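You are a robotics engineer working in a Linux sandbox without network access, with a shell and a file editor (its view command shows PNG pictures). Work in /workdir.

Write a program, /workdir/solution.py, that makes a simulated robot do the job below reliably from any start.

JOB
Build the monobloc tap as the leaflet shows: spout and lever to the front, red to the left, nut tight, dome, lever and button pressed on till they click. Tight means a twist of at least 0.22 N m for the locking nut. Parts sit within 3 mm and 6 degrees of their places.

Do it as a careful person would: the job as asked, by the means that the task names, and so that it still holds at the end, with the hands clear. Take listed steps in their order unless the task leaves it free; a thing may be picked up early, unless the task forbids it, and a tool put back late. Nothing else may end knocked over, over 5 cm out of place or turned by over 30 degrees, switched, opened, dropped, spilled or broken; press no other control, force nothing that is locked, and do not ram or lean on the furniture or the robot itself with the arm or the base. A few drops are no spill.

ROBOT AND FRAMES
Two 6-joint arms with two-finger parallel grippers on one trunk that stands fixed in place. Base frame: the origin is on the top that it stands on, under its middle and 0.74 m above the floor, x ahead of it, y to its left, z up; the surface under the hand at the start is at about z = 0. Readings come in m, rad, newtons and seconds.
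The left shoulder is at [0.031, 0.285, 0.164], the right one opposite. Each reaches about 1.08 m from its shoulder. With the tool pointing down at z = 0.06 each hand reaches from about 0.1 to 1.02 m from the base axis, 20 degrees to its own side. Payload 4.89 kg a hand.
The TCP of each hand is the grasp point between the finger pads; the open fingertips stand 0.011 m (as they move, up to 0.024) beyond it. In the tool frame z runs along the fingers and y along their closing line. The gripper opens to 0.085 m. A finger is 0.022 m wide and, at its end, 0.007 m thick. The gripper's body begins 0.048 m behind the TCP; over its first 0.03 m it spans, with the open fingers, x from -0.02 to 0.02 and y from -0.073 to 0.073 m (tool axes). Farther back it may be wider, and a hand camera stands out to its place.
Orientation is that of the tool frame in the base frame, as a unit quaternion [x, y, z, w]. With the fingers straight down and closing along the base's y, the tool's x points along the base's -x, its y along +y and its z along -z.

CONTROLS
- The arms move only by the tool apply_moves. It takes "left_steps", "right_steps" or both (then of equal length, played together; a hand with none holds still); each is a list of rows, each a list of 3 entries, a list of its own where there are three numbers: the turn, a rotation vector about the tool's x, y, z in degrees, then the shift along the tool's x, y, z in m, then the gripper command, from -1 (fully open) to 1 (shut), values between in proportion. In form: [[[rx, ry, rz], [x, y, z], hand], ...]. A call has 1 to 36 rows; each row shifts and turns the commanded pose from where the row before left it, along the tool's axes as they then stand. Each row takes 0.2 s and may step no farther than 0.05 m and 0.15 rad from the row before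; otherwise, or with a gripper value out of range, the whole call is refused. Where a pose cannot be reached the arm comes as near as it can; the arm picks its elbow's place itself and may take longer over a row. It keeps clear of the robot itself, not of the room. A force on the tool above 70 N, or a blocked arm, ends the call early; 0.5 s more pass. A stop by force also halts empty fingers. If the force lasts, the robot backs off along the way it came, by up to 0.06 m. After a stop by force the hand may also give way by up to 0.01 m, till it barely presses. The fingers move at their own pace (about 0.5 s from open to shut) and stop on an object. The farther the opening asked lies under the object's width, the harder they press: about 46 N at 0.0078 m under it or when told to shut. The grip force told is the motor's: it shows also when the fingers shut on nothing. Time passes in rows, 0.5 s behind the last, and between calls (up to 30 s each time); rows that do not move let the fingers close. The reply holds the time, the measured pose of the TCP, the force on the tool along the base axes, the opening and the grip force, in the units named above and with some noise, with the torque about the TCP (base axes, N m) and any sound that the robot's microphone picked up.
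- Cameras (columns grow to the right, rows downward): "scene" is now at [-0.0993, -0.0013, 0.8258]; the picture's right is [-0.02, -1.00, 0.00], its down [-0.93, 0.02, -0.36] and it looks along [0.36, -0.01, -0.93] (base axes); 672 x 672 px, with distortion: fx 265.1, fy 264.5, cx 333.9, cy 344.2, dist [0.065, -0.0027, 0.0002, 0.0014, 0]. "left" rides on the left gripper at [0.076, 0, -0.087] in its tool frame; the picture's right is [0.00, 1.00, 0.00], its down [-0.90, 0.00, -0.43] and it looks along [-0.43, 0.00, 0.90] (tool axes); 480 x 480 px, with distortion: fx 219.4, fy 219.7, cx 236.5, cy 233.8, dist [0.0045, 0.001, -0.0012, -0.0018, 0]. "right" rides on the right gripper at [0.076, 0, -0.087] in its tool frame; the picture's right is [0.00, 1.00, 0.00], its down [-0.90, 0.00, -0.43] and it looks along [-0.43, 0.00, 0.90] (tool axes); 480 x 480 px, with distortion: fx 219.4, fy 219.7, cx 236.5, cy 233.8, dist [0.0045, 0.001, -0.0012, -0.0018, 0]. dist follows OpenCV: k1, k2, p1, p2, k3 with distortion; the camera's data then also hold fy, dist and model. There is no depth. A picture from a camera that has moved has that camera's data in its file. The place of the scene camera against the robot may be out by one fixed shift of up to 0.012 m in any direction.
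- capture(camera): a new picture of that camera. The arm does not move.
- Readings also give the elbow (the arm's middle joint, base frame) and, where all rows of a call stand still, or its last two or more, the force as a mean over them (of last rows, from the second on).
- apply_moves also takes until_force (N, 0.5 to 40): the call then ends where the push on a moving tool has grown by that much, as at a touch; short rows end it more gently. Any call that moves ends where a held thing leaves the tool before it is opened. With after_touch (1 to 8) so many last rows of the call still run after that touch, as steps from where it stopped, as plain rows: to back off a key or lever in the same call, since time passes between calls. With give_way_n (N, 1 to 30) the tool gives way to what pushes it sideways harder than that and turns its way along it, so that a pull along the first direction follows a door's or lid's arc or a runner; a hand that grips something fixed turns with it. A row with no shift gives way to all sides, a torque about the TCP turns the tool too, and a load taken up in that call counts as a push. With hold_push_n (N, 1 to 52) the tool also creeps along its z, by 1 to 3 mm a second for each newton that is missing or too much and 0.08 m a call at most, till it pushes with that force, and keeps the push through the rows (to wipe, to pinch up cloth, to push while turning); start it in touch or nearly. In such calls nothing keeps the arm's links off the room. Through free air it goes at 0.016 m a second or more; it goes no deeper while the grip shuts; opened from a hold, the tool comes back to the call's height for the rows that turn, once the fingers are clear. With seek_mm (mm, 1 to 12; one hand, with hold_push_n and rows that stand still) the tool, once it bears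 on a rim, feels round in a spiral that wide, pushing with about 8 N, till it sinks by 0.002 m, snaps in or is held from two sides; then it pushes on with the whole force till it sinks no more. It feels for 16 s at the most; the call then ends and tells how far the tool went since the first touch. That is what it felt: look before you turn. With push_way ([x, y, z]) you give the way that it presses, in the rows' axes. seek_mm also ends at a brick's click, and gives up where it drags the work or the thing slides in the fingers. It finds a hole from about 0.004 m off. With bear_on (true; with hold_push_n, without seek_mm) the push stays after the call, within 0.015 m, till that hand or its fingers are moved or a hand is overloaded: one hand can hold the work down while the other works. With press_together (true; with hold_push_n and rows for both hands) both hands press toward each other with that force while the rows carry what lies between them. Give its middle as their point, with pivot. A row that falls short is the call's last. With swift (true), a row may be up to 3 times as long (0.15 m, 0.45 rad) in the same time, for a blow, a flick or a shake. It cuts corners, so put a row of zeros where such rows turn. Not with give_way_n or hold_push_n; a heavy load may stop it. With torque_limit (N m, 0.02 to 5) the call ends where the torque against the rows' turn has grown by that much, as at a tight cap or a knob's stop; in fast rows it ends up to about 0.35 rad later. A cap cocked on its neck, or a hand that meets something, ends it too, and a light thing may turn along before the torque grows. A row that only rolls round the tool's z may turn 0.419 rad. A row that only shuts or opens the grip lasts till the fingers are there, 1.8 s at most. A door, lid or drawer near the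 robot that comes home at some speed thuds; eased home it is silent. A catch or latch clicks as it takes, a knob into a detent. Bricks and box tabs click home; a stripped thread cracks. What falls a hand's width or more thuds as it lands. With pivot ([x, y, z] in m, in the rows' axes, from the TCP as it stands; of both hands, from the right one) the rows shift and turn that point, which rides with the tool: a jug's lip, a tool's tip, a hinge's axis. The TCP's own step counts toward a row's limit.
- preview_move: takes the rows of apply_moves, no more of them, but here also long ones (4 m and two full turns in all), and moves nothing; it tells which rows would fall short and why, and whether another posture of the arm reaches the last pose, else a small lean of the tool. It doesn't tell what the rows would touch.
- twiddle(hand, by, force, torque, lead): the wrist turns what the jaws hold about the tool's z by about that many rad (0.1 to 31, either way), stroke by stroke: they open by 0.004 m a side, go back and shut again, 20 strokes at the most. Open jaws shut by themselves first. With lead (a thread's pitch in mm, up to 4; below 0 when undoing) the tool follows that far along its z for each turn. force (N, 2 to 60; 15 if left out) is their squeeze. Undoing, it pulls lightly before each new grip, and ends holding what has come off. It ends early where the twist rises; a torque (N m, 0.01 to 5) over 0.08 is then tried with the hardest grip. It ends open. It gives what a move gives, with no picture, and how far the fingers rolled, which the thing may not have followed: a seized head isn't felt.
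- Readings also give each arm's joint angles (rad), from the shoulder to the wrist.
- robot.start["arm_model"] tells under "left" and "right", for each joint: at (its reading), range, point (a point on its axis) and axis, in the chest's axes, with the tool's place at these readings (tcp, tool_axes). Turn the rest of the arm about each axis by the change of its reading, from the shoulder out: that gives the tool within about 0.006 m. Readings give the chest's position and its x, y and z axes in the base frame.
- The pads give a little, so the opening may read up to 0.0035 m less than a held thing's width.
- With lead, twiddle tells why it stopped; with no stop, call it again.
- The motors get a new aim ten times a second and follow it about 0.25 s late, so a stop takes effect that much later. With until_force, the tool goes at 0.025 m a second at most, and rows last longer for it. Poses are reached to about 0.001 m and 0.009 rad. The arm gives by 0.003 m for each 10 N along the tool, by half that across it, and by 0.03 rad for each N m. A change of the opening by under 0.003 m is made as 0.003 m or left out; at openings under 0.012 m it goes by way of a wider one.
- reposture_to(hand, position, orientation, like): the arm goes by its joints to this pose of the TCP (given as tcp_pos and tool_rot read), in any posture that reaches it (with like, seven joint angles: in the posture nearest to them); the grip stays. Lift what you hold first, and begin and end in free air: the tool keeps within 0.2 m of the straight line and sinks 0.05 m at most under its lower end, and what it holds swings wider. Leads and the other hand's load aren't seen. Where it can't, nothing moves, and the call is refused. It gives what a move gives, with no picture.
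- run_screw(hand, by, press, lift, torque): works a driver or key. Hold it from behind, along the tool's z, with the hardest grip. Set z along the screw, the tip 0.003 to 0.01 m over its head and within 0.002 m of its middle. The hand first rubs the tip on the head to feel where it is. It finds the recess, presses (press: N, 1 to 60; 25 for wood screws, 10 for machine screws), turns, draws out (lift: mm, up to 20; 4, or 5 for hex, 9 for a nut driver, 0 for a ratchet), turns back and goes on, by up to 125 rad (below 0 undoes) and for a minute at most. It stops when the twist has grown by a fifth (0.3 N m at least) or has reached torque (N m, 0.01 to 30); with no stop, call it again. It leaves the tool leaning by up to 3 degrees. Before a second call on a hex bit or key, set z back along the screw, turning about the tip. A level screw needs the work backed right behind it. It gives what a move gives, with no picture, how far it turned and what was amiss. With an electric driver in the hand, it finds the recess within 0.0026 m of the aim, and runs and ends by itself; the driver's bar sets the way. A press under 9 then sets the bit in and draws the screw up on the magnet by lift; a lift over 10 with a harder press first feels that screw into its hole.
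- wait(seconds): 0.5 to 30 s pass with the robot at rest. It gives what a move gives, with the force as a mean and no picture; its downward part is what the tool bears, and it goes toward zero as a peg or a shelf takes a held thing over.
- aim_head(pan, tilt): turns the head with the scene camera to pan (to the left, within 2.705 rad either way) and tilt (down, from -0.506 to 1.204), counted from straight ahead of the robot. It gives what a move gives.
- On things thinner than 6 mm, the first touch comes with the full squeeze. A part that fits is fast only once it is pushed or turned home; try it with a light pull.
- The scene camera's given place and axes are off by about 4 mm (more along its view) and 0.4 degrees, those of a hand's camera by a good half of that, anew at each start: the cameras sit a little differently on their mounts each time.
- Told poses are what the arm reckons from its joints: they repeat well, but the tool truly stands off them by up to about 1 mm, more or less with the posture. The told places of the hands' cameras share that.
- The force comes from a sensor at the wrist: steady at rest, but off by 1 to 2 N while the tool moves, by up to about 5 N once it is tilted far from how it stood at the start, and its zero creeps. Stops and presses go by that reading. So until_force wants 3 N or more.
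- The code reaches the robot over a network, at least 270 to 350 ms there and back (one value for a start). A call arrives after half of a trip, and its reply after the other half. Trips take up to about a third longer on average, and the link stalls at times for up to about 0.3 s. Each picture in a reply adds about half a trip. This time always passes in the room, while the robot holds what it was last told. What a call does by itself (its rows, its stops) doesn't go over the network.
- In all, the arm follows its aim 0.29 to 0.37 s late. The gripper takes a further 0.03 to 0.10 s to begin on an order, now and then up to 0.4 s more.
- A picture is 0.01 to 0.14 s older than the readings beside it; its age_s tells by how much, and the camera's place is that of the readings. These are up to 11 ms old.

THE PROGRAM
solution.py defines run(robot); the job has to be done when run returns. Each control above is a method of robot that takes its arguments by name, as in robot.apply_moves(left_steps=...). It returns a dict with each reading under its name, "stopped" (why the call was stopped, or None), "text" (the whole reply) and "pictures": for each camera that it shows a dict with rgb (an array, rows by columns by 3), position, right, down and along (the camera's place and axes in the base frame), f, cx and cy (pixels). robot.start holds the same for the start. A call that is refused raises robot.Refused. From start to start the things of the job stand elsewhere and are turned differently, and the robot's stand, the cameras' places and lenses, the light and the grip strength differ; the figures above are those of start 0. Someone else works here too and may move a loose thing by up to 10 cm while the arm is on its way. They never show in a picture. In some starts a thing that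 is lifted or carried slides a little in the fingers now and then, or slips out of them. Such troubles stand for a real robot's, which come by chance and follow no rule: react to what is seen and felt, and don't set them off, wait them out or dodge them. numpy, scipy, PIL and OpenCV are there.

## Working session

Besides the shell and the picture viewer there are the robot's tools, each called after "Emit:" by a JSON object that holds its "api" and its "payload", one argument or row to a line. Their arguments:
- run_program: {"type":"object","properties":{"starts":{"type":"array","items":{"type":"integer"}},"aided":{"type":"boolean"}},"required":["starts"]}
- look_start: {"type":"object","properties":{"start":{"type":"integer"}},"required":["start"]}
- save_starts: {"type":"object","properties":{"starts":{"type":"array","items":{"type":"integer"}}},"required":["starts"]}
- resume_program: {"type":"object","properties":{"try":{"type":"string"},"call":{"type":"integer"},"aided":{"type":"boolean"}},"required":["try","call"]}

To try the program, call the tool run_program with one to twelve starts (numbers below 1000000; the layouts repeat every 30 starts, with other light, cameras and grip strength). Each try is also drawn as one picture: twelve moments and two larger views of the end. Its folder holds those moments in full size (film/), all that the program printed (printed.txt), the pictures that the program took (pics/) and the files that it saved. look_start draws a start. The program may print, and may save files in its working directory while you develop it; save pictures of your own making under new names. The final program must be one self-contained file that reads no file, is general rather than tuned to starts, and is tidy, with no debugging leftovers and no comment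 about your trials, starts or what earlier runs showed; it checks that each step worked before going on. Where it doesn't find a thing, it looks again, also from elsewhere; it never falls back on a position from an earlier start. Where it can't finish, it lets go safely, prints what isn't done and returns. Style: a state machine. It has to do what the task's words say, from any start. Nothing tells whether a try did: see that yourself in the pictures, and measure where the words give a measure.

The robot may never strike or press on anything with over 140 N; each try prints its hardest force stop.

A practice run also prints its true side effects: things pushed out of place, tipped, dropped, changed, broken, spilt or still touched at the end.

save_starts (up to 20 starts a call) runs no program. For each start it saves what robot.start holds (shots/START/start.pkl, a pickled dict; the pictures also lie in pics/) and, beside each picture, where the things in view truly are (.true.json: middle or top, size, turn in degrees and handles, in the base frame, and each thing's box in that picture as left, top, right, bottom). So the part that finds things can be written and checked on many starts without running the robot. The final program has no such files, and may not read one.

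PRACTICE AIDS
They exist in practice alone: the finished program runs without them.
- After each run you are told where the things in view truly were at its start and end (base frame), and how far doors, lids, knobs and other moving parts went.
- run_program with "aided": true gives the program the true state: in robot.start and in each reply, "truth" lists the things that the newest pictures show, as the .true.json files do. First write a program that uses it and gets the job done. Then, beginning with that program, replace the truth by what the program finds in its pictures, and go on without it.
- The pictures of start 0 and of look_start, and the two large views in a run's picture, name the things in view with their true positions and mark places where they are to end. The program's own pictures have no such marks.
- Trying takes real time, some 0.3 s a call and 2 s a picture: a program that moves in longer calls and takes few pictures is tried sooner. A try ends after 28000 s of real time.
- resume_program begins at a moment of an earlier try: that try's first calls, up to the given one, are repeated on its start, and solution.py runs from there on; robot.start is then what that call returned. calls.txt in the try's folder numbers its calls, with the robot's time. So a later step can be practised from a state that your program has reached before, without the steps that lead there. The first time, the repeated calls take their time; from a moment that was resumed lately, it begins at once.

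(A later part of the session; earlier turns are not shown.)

Emit:
{"api": "run_program", "payload": {
  "starts": [130,131,132,133,134,135,136,137,138,139,140,141],
  "aided": false
}}

```text
start 130: the program ran to its end; ended at 677 s after 263 calls; force stops 0; side effects: none; picture: runs/034_start130/film.png
truly, at the start (base frame, m): chrome base ring middle [0.282, 0.087, 0.005], turned -151.0 degrees; bearing ring middle [0.476, 0.249, 0.004], turned -128.0 degrees; swivel spout middle [0.334, -0.091, 0.056], turned -91.0 degrees; tap cartridge middle [0.186, 0.04, 0.033], turned 7.0 degrees; locking nut middle [0.379, 0.278, 0.013], turned -127.0 degrees; chrome dome middle [0.514, 0.335, 0.018], turned -93.0 degrees; tap lever middle [0.405, -0.18, 0.018], turned -97.0 degrees; red and blue button middle [0.443, -0.259, 0.005], turned -173.0 degrees; leaflet middle [0.658, 0.031, 0.133], turned -88.0 degrees; spout rest middle [0.333, -0.091, 0.031], turned -91.0 degrees; mixer tap carton middle [0.655, -0.365, 0.035], turned -93.0 degrees
truly, at the end (base frame, m): chrome base ring middle [0.38, 0.065, 0.043], turned 179.0 degrees; bearing ring middle [0.38, 0.065, 0.11], turned 8.0 degrees; bearing ring middle [0.38, 0.065, 0.052], turned -163.0 degrees; swivel spout middle [0.303, 0.065, 0.102], turned -90.0 degrees; chrome dome middle [0.38, 0.065, 0.132], turned -128.0 degrees; tap lever middle [0.343, 0.066, 0.168], turned -91.0 degrees; red and blue button middle [0.38, 0.065, 0.181], turned -89.0 degrees; hood switch module middle [0.32, -0.829, 0.02], turned -88.0 degrees
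lower bearing ring: the fingers met something on the way down
The tap is built.

start 131: the program ran to its end; ended at 834 s after 306 calls; force stops 0; side effects: none; picture: runs/034_start131/film.png
truly, at the start (base frame, m): chrome base ring middle [0.271, 0.116, 0.005], turned -101.0 degrees; bearing ring middle [0.187, 0.19, 0.004], turned -20.0 degrees; bearing ring middle [0.225, 0.305, 0.004], turned 14.0 degrees; swivel spout middle [0.248, -0.232, 0.056], turned -113.0 degrees; tap cartridge middle [0.221, -0.047, 0.033], turned -31.0 degrees; locking nut middle [0.309, 0.198, 0.013], turned -92.0 degrees; chrome dome middle [0.383, 0.329, 0.018], turned 44.0 degrees; tap lever middle [0.366, -0.382, 0.018], turned -5.0 degrees; red and blue button middle [0.256, -0.346, 0.005], turned -116.0 degrees; leaflet middle [0.585, -0.063, 0.133], turned -99.0 degrees; spout rest middle [0.247, -0.232, 0.031], turned -113.0 degrees
truly, at the end (base frame, m): chrome base ring middle [0.33, -0.085, 0.043], turned -105.0 degrees; bearing ring middle [0.33, -0.085, 0.052], turned -45.0 degrees; bearing ring middle [0.33, -0.085, 0.11], turned -20.0 degrees; swivel spout middle [0.253, -0.085, 0.102], turned -90.0 degrees; tap cartridge middle [0.33, -0.085, 0.133], turned -90.0 degrees; locking nut middle [0.33, -0.085, 0.134], turned -124.0 degrees; chrome dome middle [0.33, -0.085, 0.132], turned -38.0 degrees; tap lever middle [0.293, -0.085, 0.168], turned -90.0 degrees; red and blue button middle [0.33, -0.085, 0.181], turned -90.0 degrees; mixer tap carton middle [0.605, -0.515, 0.035], turned -93.0 degrees
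spout: it slipped out of the fingers
spout: it slipped out of the fingers
The tap is built.

start 132: the program ran to its end; ended at 878 s after 347 calls; force stops 0; side effects: none; picture: runs/034_start132/film.png
truly, at the start (base frame, m): chrome base ring middle [0.173, 0.344, 0.005], turned 8.0 degrees; bearing ring middle [0.082, -0.099, 0.004], turned -146.0 degrees; bearing ring middle [0.365, 0.129, 0.004], turned 33.0 degrees; swivel spout middle [0.26, -0.2, 0.056], turned -101.0 degrees; tap cartridge middle [0.202, 0.0, 0.033], turned -112.0 degrees; locking nut middle [0.284, 0.105, 0.013], turned -90.0 degrees; chrome dome middle [0.276, 0.368, 0.018], turned -113.0 degrees; tap lever middle [0.377, -0.338, 0.018], turned 7.0 degrees; red and blue button middle [0.26, -0.335, 0.005], turned -108.0 degrees; leaflet middle [0.555, 0.009, 0.133], turned -91.0 degrees; spout rest middle [0.259, -0.2, 0.031], turned -101.0 degrees
truly, at the end (base frame, m): chrome base ring middle [0.28, -0.035, 0.043], turned 19.0 degrees; bearing ring middle [0.28, -0.035, 0.11], turned -155.0 degrees; bearing ring middle [0.28, -0.035, 0.052], turned 19.0 degrees; swivel spout middle [0.203, -0.035, 0.102], turned -90.0 degrees; tap cartridge middle [0.28, -0.035, 0.133], turned -90.0 degrees; locking nut middle [0.28, -0.035, 0.134], turned -65.0 degrees; chrome dome middle [0.28, -0.035, 0.132], turned -166.0 degrees; tap lever middle [0.243, -0.035, 0.168], turned -91.0 degrees; red and blue button middle [0.28, -0.035, 0.181], turned -91.0 degrees; mixer tap carton middle [0.555, -0.465, 0.035], turned -93.0 degrees
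base ring: it doesn't show between the fingers
locking nut: it slipped out of the fingers
The tap is built.

start 133: the program ran to its end; ended at 604 s after 247 calls; force stops 0; side effects: none; picture: runs/034_start133/film.png
truly, at the start (base frame, m): chrome base ring middle [0.533, 0.352, 0.005], turned -27.0 degrees; bearing ring middle [0.323, 0.104, 0.004], turned -148.0 degrees; bearing ring middle [0.179, 0.299, 0.004], turned -167.0 degrees; swivel spout middle [0.426, -0.206, 0.056], turned -63.0 degrees; tap cartridge middle [0.497, -0.013, 0.033], turned -27.0 degrees; locking nut middle [0.485, 0.071, 0.013], turned 7.0 degrees; chrome dome middle [0.343, 0.2, 0.018], turned -112.0 degrees; tap lever middle [0.467, -0.401, 0.018], turned -74.0 degrees; red and blue button middle [0.238, -0.323, 0.005], turned -124.0 degrees; leaflet middle [0.664, -0.035, 0.133], turned -90.0 degrees; spout rest middle [0.425, -0.206, 0.031], turned -63.0 degrees
truly, at the end (base frame, m): chrome base ring middle [0.38, -0.035, 0.043], turned -72.0 degrees; bearing ring middle [0.38, -0.035, 0.052], turned -155.0 degrees; bearing ring middle [0.38, -0.035, 0.111], turned 156.0 degrees; swivel spout middle [0.303, -0.035, 0.102], turned -90.0 degrees; tap cartridge middle [0.38, -0.035, 0.133], turned -90.0 degrees; locking nut middle [0.38, -0.035, 0.134], turned -4.0 degrees; chrome dome middle [0.38, -0.035, 0.132], turned -124.0 degrees; tap lever middle [0.343, -0.035, 0.168], turned -90.0 degrees; red and blue button middle [0.38, -0.035, 0.181], turned -90.0 degrees; mixer tap carton middle [0.655, -0.465, 0.035], turned -93.0 degrees
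The tap is built.

start 134: the program ran to its end; ended at 647 s after 262 calls; force stops 0; side effects: none; picture: runs/034_start134/film.png
truly, at the start (base frame, m): chrome base ring middle [0.195, 0.005, 0.005], turned -102.0 degrees; bearing ring middle [0.326, 0.165, 0.004], turned 175.0 degrees; bearing ring middle [0.233, 0.242, 0.004], turned -6.0 degrees; swivel spout middle [0.323, -0.187, 0.056], turned -100.0 degrees; tap cartridge middle [0.113, 0.241, 0.033], turned 25.0 degrees; locking nut middle [0.409, 0.122, 0.013], turned -101.0 degrees; chrome dome middle [0.39, 0.295, 0.018], turned 121.0 degrees; tap lever middle [0.299, -0.39, 0.018], turned -90.0 degrees; red and blue button middle [0.304, -0.322, 0.005], turned -92.0 degrees; leaflet middle [0.572, -0.003, 0.133], turned -89.0 degrees; spout rest middle [0.322, -0.186, 0.031], turned -100.0 degrees
truly, at the end (base frame, m): chrome base ring middle [0.33, -0.035, 0.043], turned -74.0 degrees; bearing ring middle [0.33, -0.035, 0.052], turned 170.0 degrees; bearing ring middle [0.33, -0.035, 0.111], turned -10.0 degrees; swivel spout middle [0.253, -0.036, 0.102], turned -90.0 degrees; tap cartridge middle [0.33, -0.035, 0.133], turned -89.0 degrees; locking nut middle [0.33, -0.035, 0.134], turned -124.0 degrees; chrome dome middle [0.33, -0.035, 0.132], turned 88.0 degrees; tap lever middle [0.294, -0.035, 0.168], turned -90.0 degrees; red and blue button middle [0.33, -0.035, 0.181], turned -90.0 degrees; mixer tap carton middle [0.605, -0.465, 0.035], turned -93.0 degrees
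The tap is built.

start 135: the program ran to its end; ended at 669 s after 269 calls; force stops 0; side effects: none; picture: runs/034_start135/film.png
truly, at the start (base frame, m): chrome base ring middle [0.25, 0.318, 0.005], turned 100.0 degrees; bearing ring middle [0.191, -0.069, 0.004], turned -11.0 degrees; bearing ring middle [0.212, 0.151, 0.004], turned 141.0 degrees; swivel spout middle [0.274, -0.247, 0.056], turned -129.0 degrees; tap cartridge middle [0.106, -0.058, 0.033], turned -96.0 degrees; locking nut middle [0.354, 0.181, 0.013], turned 126.0 degrees; chrome dome middle [0.474, 0.282, 0.018], turned 31.0 degrees; tap lever middle [0.331, -0.431, 0.018], turned -74.0 degrees; red and blue button middle [0.252, -0.366, 0.005], turned -54.0 degrees; leaflet middle [0.522, -0.112, 0.133], turned -92.0 degrees; spout rest middle [0.281, -0.234, 0.031], turned -102.0 degrees
truly, at the end (base frame, m): chrome base ring middle [0.28, -0.085, 0.043], turned 67.0 degrees; bearing ring middle [0.28, -0.085, 0.11], turned 1.0 degrees; bearing ring middle [0.28, -0.085, 0.052], turned 86.0 degrees; swivel spout middle [0.203, -0.085, 0.102], turned -90.0 degrees; tap cartridge middle [0.28, -0.085, 0.133], turned -90.0 degrees; locking nut middle [0.28, -0.085, 0.134], turned 116.0 degrees; chrome dome middle [0.28, -0.085, 0.132], turned 3.0 degrees; tap lever middle [0.244, -0.084, 0.168], turned -91.0 degrees; red and blue button middle [0.28, -0.085, 0.181], turned -90.0 degrees; mixer tap carton middle [0.555, -0.515, 0.035], turned -93.0 degrees
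The tap is built.

start 136: the program ran to its end; ended at 673 s after 255 calls; force stops 0; side effects: none; picture: runs/034_start136/film.png
truly, at the start (base frame, m): chrome base ring middle [0.343, 0.158, 0.005], turned -114.0 degrees; bearing ring middle [0.179, -0.006, 0.004], turned 117.0 degrees; bearing ring middle [0.235, 0.295, 0.004], turned -70.0 degrees; swivel spout middle [0.319, -0.248, 0.056], turned -112.0 degrees; tap cartridge middle [0.41, -0.072, 0.033], turned 9.0 degrees; locking nut middle [0.254, 0.091, 0.013], turned 130.0 degrees; chrome dome middle [0.429, 0.317, 0.018], turned -35.0 degrees; tap lever middle [0.431, -0.405, 0.018], turned 10.0 degrees; red and blue button middle [0.296, -0.382, 0.005], turned -88.0 degrees; leaflet middle [0.582, -0.123, 0.133], turned -89.0 degrees; spout rest middle [0.318, -0.248, 0.031], turned -112.0 degrees
truly, at the end (base frame, m): chrome base ring middle [0.33, -0.085, 0.043], turned -128.0 degrees; bearing ring middle [0.33, -0.085, 0.052], turned -117.0 degrees; swivel spout middle [0.253, -0.084, 0.102], turned -91.0 degrees; tap cartridge middle [0.33, -0.085, 0.133], turned -90.0 degrees; locking nut middle [0.33, -0.085, 0.134], turned 117.0 degrees; chrome dome middle [0.33, -0.085, 0.132], turned -78.0 degrees; tap lever middle [0.294, -0.085, 0.168], turned -90.0 degrees; red and blue button middle [0.33, -0.085, 0.181], turned -92.0 degrees; mixer tap carton middle [0.605, -0.515, 0.035], turned -93.0 degrees
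The tap is built.

start 137: the program ran to its end; ended at 592 s after 245 calls; force stops 0; side effects: none; picture: runs/034_start137/film.png
truly, at the start (base frame, m): chrome base ring middle [0.192, 0.084, 0.005], turned -126.0 degrees; bearing ring middle [0.391, 0.275, 0.004], turned 55.0 degrees; swivel spout middle [0.359, -0.229, 0.056], turned -98.0 degrees; tap cartridge middle [0.508, -0.048, 0.033], turned -155.0 degrees; locking nut middle [0.472, 0.151, 0.013], turned 40.0 degrees; chrome dome middle [0.533, 0.312, 0.018], turned -142.0 degrees; tap lever middle [0.397, -0.393, 0.018], turned -101.0 degrees; red and blue button middle [0.298, -0.335, 0.005], turned -95.0 degrees; leaflet middle [0.651, -0.08, 0.133], turned -90.0 degrees; spout rest middle [0.359, -0.229, 0.031], turned -98.0 degrees; mixer tap carton middle [0.655, -0.465, 0.035], turned -93.0 degrees
truly, at the end (base frame, m): chrome base ring middle [0.38, -0.035, 0.043], turned -113.0 degrees; bearing ring middle [0.38, -0.035, 0.052], turned -50.0 degrees; bearing ring middle [0.38, -0.035, 0.11], turned 22.0 degrees; swivel spout middle [0.303, -0.034, 0.102], turned -91.0 degrees; tap cartridge middle [0.38, -0.035, 0.133], turned -90.0 degrees; locking nut middle [0.38, -0.035, 0.134], turned -5.0 degrees; chrome dome middle [0.38, -0.035, 0.132], turned 180.0 degrees; tap lever middle [0.343, -0.034, 0.168], turned -91.0 degrees; red and blue button middle [0.38, -0.035, 0.181], turned -89.0 degrees; mixer tap carton middle [0.655, -0.465, 0.035], turned -93.0 degrees
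The tap is built.

start 138: the program ran to its end; ended at 954 s after 355 calls; force stops 1, the hardest at 87 N; side effects: none; picture: runs/034_start138/film.png
truly, at the start (base frame, m): chrome base ring middle [0.272, -0.161, 0.005], turned 1.0 degrees; bearing ring middle [0.299, -0.072, 0.004], turned -166.0 degrees; bearing ring middle [0.25, 0.299, 0.004], turned 62.0 degrees; swivel spout middle [0.354, -0.306, 0.056], turned -79.0 degrees; tap cartridge middle [0.222, 0.035, 0.033], turned 42.0 degrees; locking nut middle [0.381, 0.081, 0.013], turned 176.0 degrees; chrome dome middle [0.359, 0.162, 0.018], turned 80.0 degrees; tap lever middle [0.443, -0.486, 0.018], turned 151.0 degrees; leaflet middle [0.607, -0.142, 0.133], turned -84.0 degrees; mixer tap carton middle [0.655, -0.565, 0.035], turned -93.0 degrees; spout rest middle [0.354, -0.306, 0.031], turned -79.0 degrees
truly, at the end (base frame, m): chrome base ring middle [0.38, -0.135, 0.043], turned 10.0 degrees; bearing ring middle [0.38, -0.135, 0.052], turned -147.0 degrees; swivel spout middle [0.303, -0.135, 0.102], turned -90.0 degrees; chrome dome middle [0.38, -0.135, 0.132], turned -137.0 degrees; tap lever middle [0.344, -0.135, 0.168], turned -89.0 degrees; red and blue button middle [0.38, -0.135, 0.181], turned -93.0 degrees; spout rest middle [0.354, -0.306, 0.031], turned -79.0 degrees; mixer tap carton middle [0.655, -0.565, 0.035], turned -93.0 degrees
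lower bearing ring: the right arm was stopped: stopped in row 10 (right hand): the force on the tool passed its limit at 87 N (the readings are from after the stop); the commanded pose is now the measured one
upper bearing ring: it slipped out of the fingers
locking nut: it slipped out of the fingers
dome: it slipped out of the fingers
The tap is built.

start 139: the program ran to its end; ended at 843 s after 314 calls; force stops 0; side effects: none; picture: runs/034_start139/film.png
truly, at the start (base frame, m): chrome base ring middle [0.212, -0.053, 0.005], turned 65.0 degrees; bearing ring middle [0.228, 0.37, 0.004], turned 150.0 degrees; bearing ring middle [0.281, 0.103, 0.004], turned -19.0 degrees; swivel spout middle [0.386, -0.184, 0.056], turned -89.0 degrees; tap cartridge middle [0.565, 0.363, 0.033], turned 5.0 degrees; locking nut middle [0.337, 0.213, 0.013], turned 9.0 degrees; chrome dome middle [0.456, 0.181, 0.018], turned -82.0 degrees; tap lever middle [0.401, -0.379, 0.018], turned -105.0 degrees; red and blue button middle [0.171, -0.246, 0.005], turned -24.0 degrees; leaflet middle [0.629, -0.058, 0.133], turned -89.0 degrees; spout rest middle [0.385, -0.184, 0.031], turned -89.0 degrees
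truly, at the end (base frame, m): chrome base ring middle [0.38, -0.035, 0.043], turned 52.0 degrees; swivel spout middle [0.303, -0.035, 0.102], turned -90.0 degrees; chrome dome middle [0.38, -0.035, 0.132], turned 65.0 degrees; tap lever middle [0.344, -0.035, 0.168], turned -90.0 degrees; red and blue button middle [0.38, -0.035, 0.181], turned -91.0 degrees; mixer tap carton middle [0.655, -0.465, 0.035], turned -93.0 degrees
dome: it slipped out of the fingers
The tap is built.

start 140: the program ran to its end; ended at 726 s after 278 calls; force stops 0; side effects: none; picture: runs/034_start140/film.png
truly, at the start (base frame, m): chrome base ring middle [0.491, -0.057, 0.005], turned -85.0 degrees; bearing ring middle [0.417, 0.14, 0.004], turned -168.0 degrees; bearing ring middle [0.493, 0.05, 0.004], turned -101.0 degrees; swivel spout middle [0.37, -0.25, 0.056], turned -90.0 degrees; tap cartridge middle [0.296, 0.175, 0.033], turned 48.0 degrees; locking nut middle [0.418, 0.249, 0.013], turned -111.0 degrees; chrome dome middle [0.322, 0.335, 0.018], turned 76.0 degrees; tap lever middle [0.427, -0.406, 0.018], turned -14.0 degrees; red and blue button middle [0.32, -0.349, 0.005], turned -85.0 degrees; leaflet middle [0.664, -0.035, 0.133], turned -90.0 degrees; spout rest middle [0.37, -0.25, 0.031], turned -90.0 degrees; mixer tap carton middle [0.655, -0.465, 0.035], turned -93.0 degrees
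truly, at the end (base frame, m): chrome base ring middle [0.38, -0.035, 0.043], turned -85.0 degrees; swivel spout middle [0.303, -0.035, 0.102], turned -90.0 degrees; chrome dome middle [0.38, -0.035, 0.132], turned 131.0 degrees; tap lever middle [0.343, -0.035, 0.168], turned -90.0 degrees; red and blue button middle [0.38, -0.035, 0.181], turned -88.0 degrees; mixer tap carton middle [0.655, -0.465, 0.035], turned -93.0 degrees
dome: it slipped out of the fingers
The tap is built.

start 141: the program ran to its end; ended at 688 s after 288 calls; force stops 0; side effects: none; picture: runs/034_start141/film.png
truly, at the start (base frame, m): chrome base ring middle [0.121, 0.231, 0.005], turned 31.0 degrees; bearing ring middle [0.174, -0.085, 0.004], turned -76.0 degrees; bearing ring middle [0.143, 0.023, 0.004], turned -157.0 degrees; swivel spout middle [0.285, -0.198, 0.056], turned -102.0 degrees; tap cartridge middle [0.237, 0.199, 0.033], turned 15.0 degrees; locking nut middle [0.324, 0.273, 0.013], turned -84.0 degrees; chrome dome middle [0.229, 0.344, 0.018], turned -179.0 degrees; tap lever middle [0.335, -0.349, 0.018], turned 88.0 degrees; red and blue button middle [0.194, -0.332, 0.005], turned -28.0 degrees; leaflet middle [0.528, 0.016, 0.133], turned -89.0 degrees; spout rest middle [0.285, -0.198, 0.031], turned -102.0 degrees
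truly, at the end (base frame, m): chrome base ring middle [0.28, -0.035, 0.043], turned 34.0 degrees; bearing ring middle [0.28, -0.035, 0.11], turned -69.0 degrees; bearing ring middle [0.28, -0.035, 0.052], turned -132.0 degrees; swivel spout middle [0.203, -0.035, 0.102], turned -90.0 degrees; tap cartridge middle [0.28, -0.035, 0.133], turned -89.0 degrees; locking nut middle [0.28, -0.035, 0.134], turned -125.0 degrees; chrome dome middle [0.28, -0.035, 0.132], turned 143.0 degrees; tap lever middle [0.244, -0.035, 0.168], turned -91.0 degrees; red and blue button middle [0.28, -0.035, 0.181], turned -90.0 degrees; mixer tap carton middle [0.555, -0.465, 0.035], turned -93.0 degrees
The tap is built.
```

```bash
cd /workdir && ls runs/034_start138 runs/034_start138/film && ls runs/034_start138/pics | head -80 && sed -n 1,90p runs/034_start138/calls.txt | cut -c1-260
```

```text
runs/034_start138:
calls.txt
film
film.png
pics
printed.txt
solution.py

runs/034_start138/film:
00_0s.png
01_30s.png
02_57s.png
03_117s.png
04_156s.png
05_200s.png
06_264s.png
07_329s.png
08_416s.png
09_638s.png
10_797s.png
11_954s.png
000_left.json
000_left.png
000_right.json
000_right.png
000_scene.json
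000_scene.png
005_left.json
005_left.png
008_left.json
008_left.png
012_right.json
012_right.png
014_right.json
014_right.png
017_right.json
017_right.png
020_right.json
020_right.png
022_right.json
022_right.png
027_left.json
027_left.png
030_left.json
030_left.png
032_left.json
032_left.png
036_right.json
036_right.png
039_right.json
039_right.png
048_right.json
048_right.png
055_right.json
055_right.png
058_right.json
058_right.png
061_right.json
061_right.png
071_right.json
071_right.png
075_right.json
075_right.png
078_right.json
078_right.png
080_right.json
080_right.png
082_right.json
082_right.png
086_left.json
086_left.png
088_left.json
088_left.png
093_right.json
093_right.png
096_right.json
096_right.png
103_right.json
103_right.png
113_right.json
113_right.png
117_left.json
117_left.png
120_left.json
120_left.png
127_left.json
127_left.png
134_left.json
134_left.png
137_left.json
137_left.png
140_left.json
140_left.png
149_left.json
149_left.png
152_left.json
152_left.png
154_left.json
154_left.png
156_left.json
156_left.png
1 2.9 s apply_moves
2 5.2 s apply_moves
3 7.9 s apply_moves
4 8.2 s capture
5 10.4 s apply_moves
6 10.8 s capture
7 13.8 s apply_moves
8 16.4 s apply_moves
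9 16.8 s capture
10 19.0 s apply_moves
11 19.4 s capture
12 30.3 s apply_moves
13 30.7 s capture
14 36.3 s apply_moves
15 36.7 s capture
16 40.1 s apply_moves
17 40.5 s capture
18 44.1 s apply_moves
19 49.7 s apply_moves
20 50.0 s capture
21 56.6 s apply_moves
22 56.9 s capture
23 60.4 s apply_moves
24 60.7 s capture
25 73.7 s apply_moves
26 77.1 s apply_moves
27 77.5 s capture
28 83.2 s apply_moves
29 83.6 s capture
30 85.0 s apply_moves
31 86.2 s apply_moves
32 87.5 s apply_moves
33 89.8 s apply_moves
34 91.4 s apply_moves
35 96.0 s apply_moves
36 96.3 s capture
37 100.5 s apply_moves
38 108.0 s apply_moves
39 109.7 s apply_moves
40 111.5 s apply_moves
41 113.1 s apply_moves
42 113.4 s capture
43 116.5 s apply_moves
44 116.8 s capture
45 122.8 s apply_moves
46 123.1 s capture
47 124.5 s apply_moves
48 125.8 s apply_moves
49 128.1 s apply_moves
50 129.7 s apply_moves
51 132.8 s apply_moves
52 134.6 s apply_moves
53 145.9 s apply_moves
54 146.3 s capture
55 149.1 s apply_moves
56 150.7 s apply_moves
57 152.8 s apply_moves
58 153.1 s capture
59 156.4 s apply_moves
60 156.7 s capture
61 160.0 s apply_moves
62 160.3 s capture
63 162.5 s apply_moves
64 162.8 s capture
65 169.3 s apply_moves
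66 172.4 s apply_moves
67 172.7 s capture
68 178.3 s apply_moves
69 178.6 s capture
70 184.6 s apply_moves
71 188.2 s apply_moves
72 188.5 s capture
73 190.0 s apply_moves
74 195.4 s apply_moves
75 195.8 s capture
76 197.2 s apply_moves
77 199.7 s apply_moves
78 201.3 s apply_moves
79 214.2 s apply_moves
80 214.6 s capture
81 216.4 s apply_moves
82 217.6 s apply_moves
83 219.0 s apply_moves
84 221.3 s apply_moves
85 235.6 s apply_moves
86 237.2 s apply_moves
87 239.1 s apply_moves
88 240.7 s apply_moves
89 241.1 s capture
90 244.8 s apply_moves
```

View /workdir/runs/034_start138/film.png

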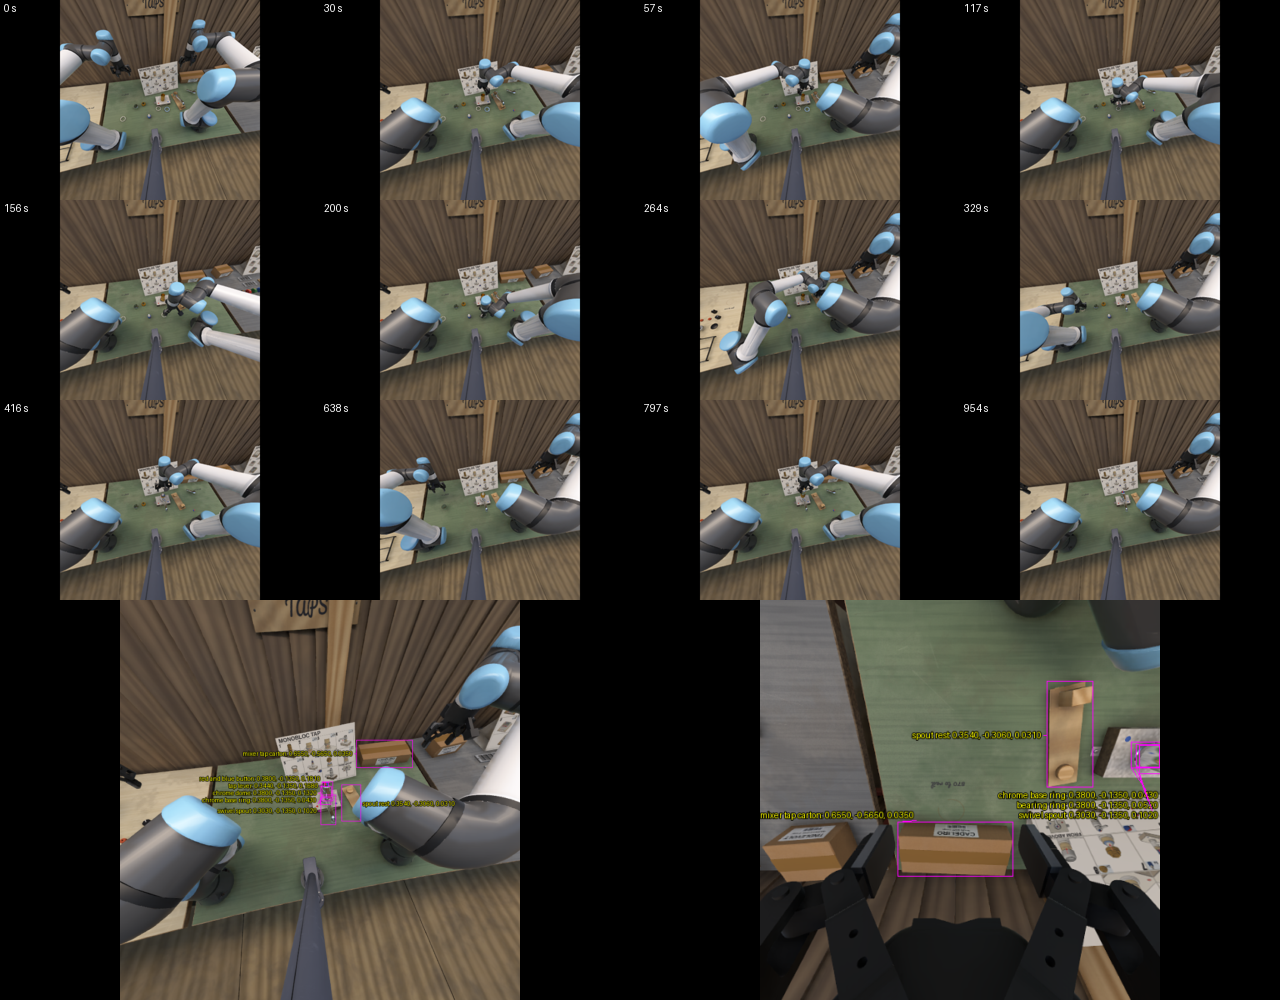

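```bash
cd /workdir && cat src/50_hand.py
```

```text
# ---------------------------------------------------------------- moving a hand

TRAVEL_MARGINS = (0.018, 0.005)
MEETING_HEIGHT = 0.38
STANDOFF = 0.08


class Trouble(Exception):
    """A step went wrong and has to be taken anew."""


class Lost(Trouble):
    """The part has gone astray, and may have fallen."""


class Hand:
    """One arm with its gripper and camera; it keeps clear of the things that are known on the bench."""

    def __init__(self, robot, name, bench):
        self.robot, self.name, self.bench = robot, name, bench
        self.side = 1 if name == 'left' else -1
        self.easy_yaw = -self.side * 35 * DEG
        self.ready = moved(HAND_DOWN, [0.34, self.side * 0.24, MEETING_HEIGHT])
        self.other = self.tap = self.load = None
        self.mount = np.eye(4)
        self.opening, self.load_width = FULL_OPENING, 0.0
        self.sounds, self.wary = '', False
        self.read(robot.start)
        self.aim = self.rest = self.pose

    def read(self, reply):
        def reading(key):
            return np.array(reply[f'{self.name}_{key}'], float)

        self.pose = frame(Rotation.from_quat(reading('tool_rot')).as_matrix(), reading('tcp_pos'))
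        self.force, self.width = reading('force'), float(reading('gripper_width'))
        self.stop = reply.get('stopped') or ''
        self.sounds += str(reply.get('heard') or '')

    @property
    def heard_click(self):
        return 'snap' in self.sounds or 'click' in self.sounds

    def body_gaps(self, posture, opening):
        """Room to spare between this arm and the robot itself or the wall; negative where a pose is out of reach."""
        points, radii = hand_balls(opening)
        hand, wrist, arm = (posture.place(points), radii), posture.link_balls(6, 8), posture.link_balls(3, 5)
        other = Posture(-self.side, self.other.rest)
        points, radii = hand_balls(FULL_OPENING)
        tool = np.stack([other.place(points)] * 2, axis=2)
        fixed = (np.concatenate([MAST[0], other.links, tool[:, radii > 0.012]], axis=1),
                 np.concatenate([MAST[1], Posture.RADII + 0.015, radii[radii > 0.012] + 0.03]))
        gaps = [capsule_gaps(*hand, posture.links[:, :6], Posture.RADII[:6]),
                capsule_gaps(*wrist, posture.links[:, :4], Posture.RADII[:4] + 0.01),
                capsule_gaps(*hand, *fixed), capsule_gaps(*wrist, *fixed) - 0.01, capsule_gaps(*arm, *fixed) - 0.01]
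        gaps += [self.bench.wall - centres[..., 0] - radii for centres, radii in (hand, wrist)]
        return np.minimum(np.hstack(gaps).min(axis=1) - SELF_MARGIN, 0.2 * posture.slack)

    def bench_gaps(self, posture, opening, load=None, things=None, floor=0.0):
        """How far the arm and its load stay from the things on the bench, as far as they stand above a floor."""
        points, radii = hand_balls(opening)
        if load:
            skin = carry(load.pose, load.shape.skin[::len(load.shape.skin) // 120 + 1])
            points, radii = np.vstack([points, skin]), np.concatenate([radii, np.zeros(len(skin))])
        links, link_radii = posture.link_balls(4, 8)
        centres = np.concatenate([posture.place(points), links], axis=1)
        radii = np.concatenate([radii, link_radii + 0.01])
        skin = np.vstack([np.empty((0, 3)), *(thing.skin for thing in (self.bench if things is None else things))])
        nearest = cKDTree(skin[skin[:, 2] > floor + 2 * MM]).query(centres, distance_upper_bound=0.11)[0]
        return np.minimum((centres[..., 2] - radii)[:, radii > 0.01].min(axis=1) - floor, (nearest - radii).min(axis=1))

    def rows(self, path):
        path = np.concatenate([[self.aim], path])
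        turns = rotation_between(path[:-1], path[1:]) / DEG
        shifts = (inverse(path[:-1]) @ path[1:])[:, :3, 3]
        command = float(np.clip(1 - 2 * self.opening / FULL_OPENING, -1, 1))
        return [[rotation.tolist(), offset.tolist(), command] for rotation, offset in zip(turns, shifts)]

    def allowed(self, path):
        """Whether the robot can follow a path; where it passes near itself, the robot is asked."""
        spare = self.body_gaps(Posture(self.side, np.concatenate([[self.aim], path])), self.opening)
        if spare.min() > 0.02 or spare.min() < min(spare[0], 0) - DOUBT:
            return spare.min() > 0
        rows = self.rows(path[np.unique(np.linspace(0, len(path) - 1, 36).astype(int))])
        return f'{self.name} hand would fall short' not in self.robot.preview_move(**{f'{self.name}_steps': rows})

    def follow(self, path, **options):
        """Moves through the poses of a path, a row for each; True if a force that was asked for ended it."""
        for first in range(0, len(path), 36):
            piece, before = np.array(path[first:first + 36]), self.aim
            self.read(self.robot.apply_moves(**{f'{self.name}_steps': self.rows(piece)}, **options))
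            self.aim = piece[-1]
            if self.load and ('left the tool' in self.stop or self.width < self.load_width - 4 * MM):
                self.aim, self.load = self.pose, None
                raise Lost('it slipped out of the fingers')
            if 'left the tool' in self.stop:
                self.aim = self.pose
                return self.follow(path[first + distance(piece, self.pose).argmin():], **options)
            if 'as was asked' in self.stop and 'until_force' in options:
                way = unit(piece[-1, :3, 3] - before[:3, 3])
                self.aim = moved(before, way * dot(way, self.pose[:3, 3] - before[:3, 3]))
                return True
            if self.stop or 'hold_push_n' in options or distance(self.aim, self.pose) > 0.02:
                self.aim = self.pose
            if self.stop and not options:
                raise Trouble(f'the {self.name} arm was stopped: {self.stop}')
        return False

    def slide(self, offset, stride=0.025, **options):
        """Moves straight by an offset along the base axes."""
        rows = int(np.linalg.norm(offset) / stride) + 1
        return self.follow(moved(self.aim, np.arange(1, rows + 1)[:, None] / rows * offset), **options)

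    def feel(self, offset, force):
        """Moves slowly by an offset; True if it met that force on the way."""
        return self.slide(offset, 0.005 if np.linalg.norm(offset) > 0.02 else 0.002, until_force=force)

    def grip(self, opening):
        self.opening = min(opening, FULL_OPENING)
        self.follow([self.aim] * 2)

    def close_on(self, hold):
        """Shuts the fingers; False, with the fingers open again, if what they meet isn't as wide as a hold."""
        with contextlib.suppress(Trouble):
            self.grip(max(hold.width - 9, 0) * MM)
        self.load_width = self.width
        if abs(self.width / MM - hold.width + 1) > 3:
            self.grip(hold.opening)
            return False
        return True

    def route(self, goal):
        """The lowest path to a pose that keeps clear of everything, or None."""
        ends = Posture(self.side, np.array([self.aim, goal]))
        end_gaps, lowest = self.bench_gaps(ends, self.width, self.load), min(self.aim[2, 3], goal[2, 3])
        heights, slack = np.arange(lowest, max(lowest + 0.01, 0.46), 0.04), min(ends.slack[0], 0) - 0.05
        for wanted, height, arc in itertools.product(TRAVEL_MARGINS, heights, (False, True)):
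            margins = np.minimum(end_gaps - 3 * MM, wanted)
            corners = [self.aim, *(moved(end, UP * max(height - end[2, 3], 0)) for end in ends.poses), goal]
            legs = [Posture(self.side, glide(self.side, a, b, 0.015, arc)) for a, b in zip(corners, corners[1:])]
            if all(leg.slack.min() > slack and self.bench_gaps(leg, self.width, self.load).min() >= margin
                   for leg, margin in zip(legs, (margins[0], margins.min(), margins[1]))):
                legs = [glide(self.side, a, b, 0.025 if self.load else 0.045, arc)
                        for a, b in zip(corners, corners[1:]) if not np.allclose(a, b)] or [goal[None]]
                path = np.concatenate([np.concatenate([leg, leg[-1:]]) for leg in legs])[:-1]
                if self.allowed(path):
                    return path
        return None

    def go(self, goal):
        """Travels to a pose; a wary hand isn't sure how its load sits, and feels its way."""
        path = self.route(goal)
        if path is None:
            raise Trouble(f'the {self.name} arm has no free way')
        if self.follow(path, **({'until_force': 20} if self.load and self.wary else {})):
            self.aim = self.pose
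            raise Trouble('it met something on the way')
        self.aim = frame(self.aim[:3, :3], self.pose[:3, 3])

    def settle(self, goal, tolerance=0.7 * MM):
        """Takes out what is left between the measured pose and a goal."""
        for gain in (1.0, 0.6, 0.5):
            offset, rotation = goal[:3, 3] - self.pose[:3, 3], rotation_between(self.pose, goal)
            if np.linalg.norm(offset) < tolerance and np.linalg.norm(rotation) < 0.012:
                return
            gain *= 0.6 if np.linalg.norm(offset) < 2 * MM else 1.0
            self.follow(glide(self.side, self.aim, moved(self.aim @ turn(rotation, gain), gain * offset), 0.02))

    def park(self):
        self.rest = moved(HAND_DOWN, [0.36, self.side * 0.56, 0.36])
        if distance(self.aim, self.rest) > 0.01:
            self.opening = FULL_OPENING
            self.go(self.rest)

    @contextlib.contextmanager
    def minding(self, other):
        """Plans round the other arm as it now stands, away from its resting place."""
        rest, other.rest = other.rest, other.pose
        try:
            yield
        finally:
            other.rest = rest

    def withdraw(self):
        """Backs away from the other hand and parks."""
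        if distance(self.pose, self.other.pose) < STANDOFF:
            self.slide(-STANDOFF * self.pose[:3, 2])
        with self.minding(self.other):
            self.go(self.ready)
            self.park()

    def look(self):
        return View(self.robot.capture(camera=self.name)['pictures'][self.name], self.mount, self.width)
```

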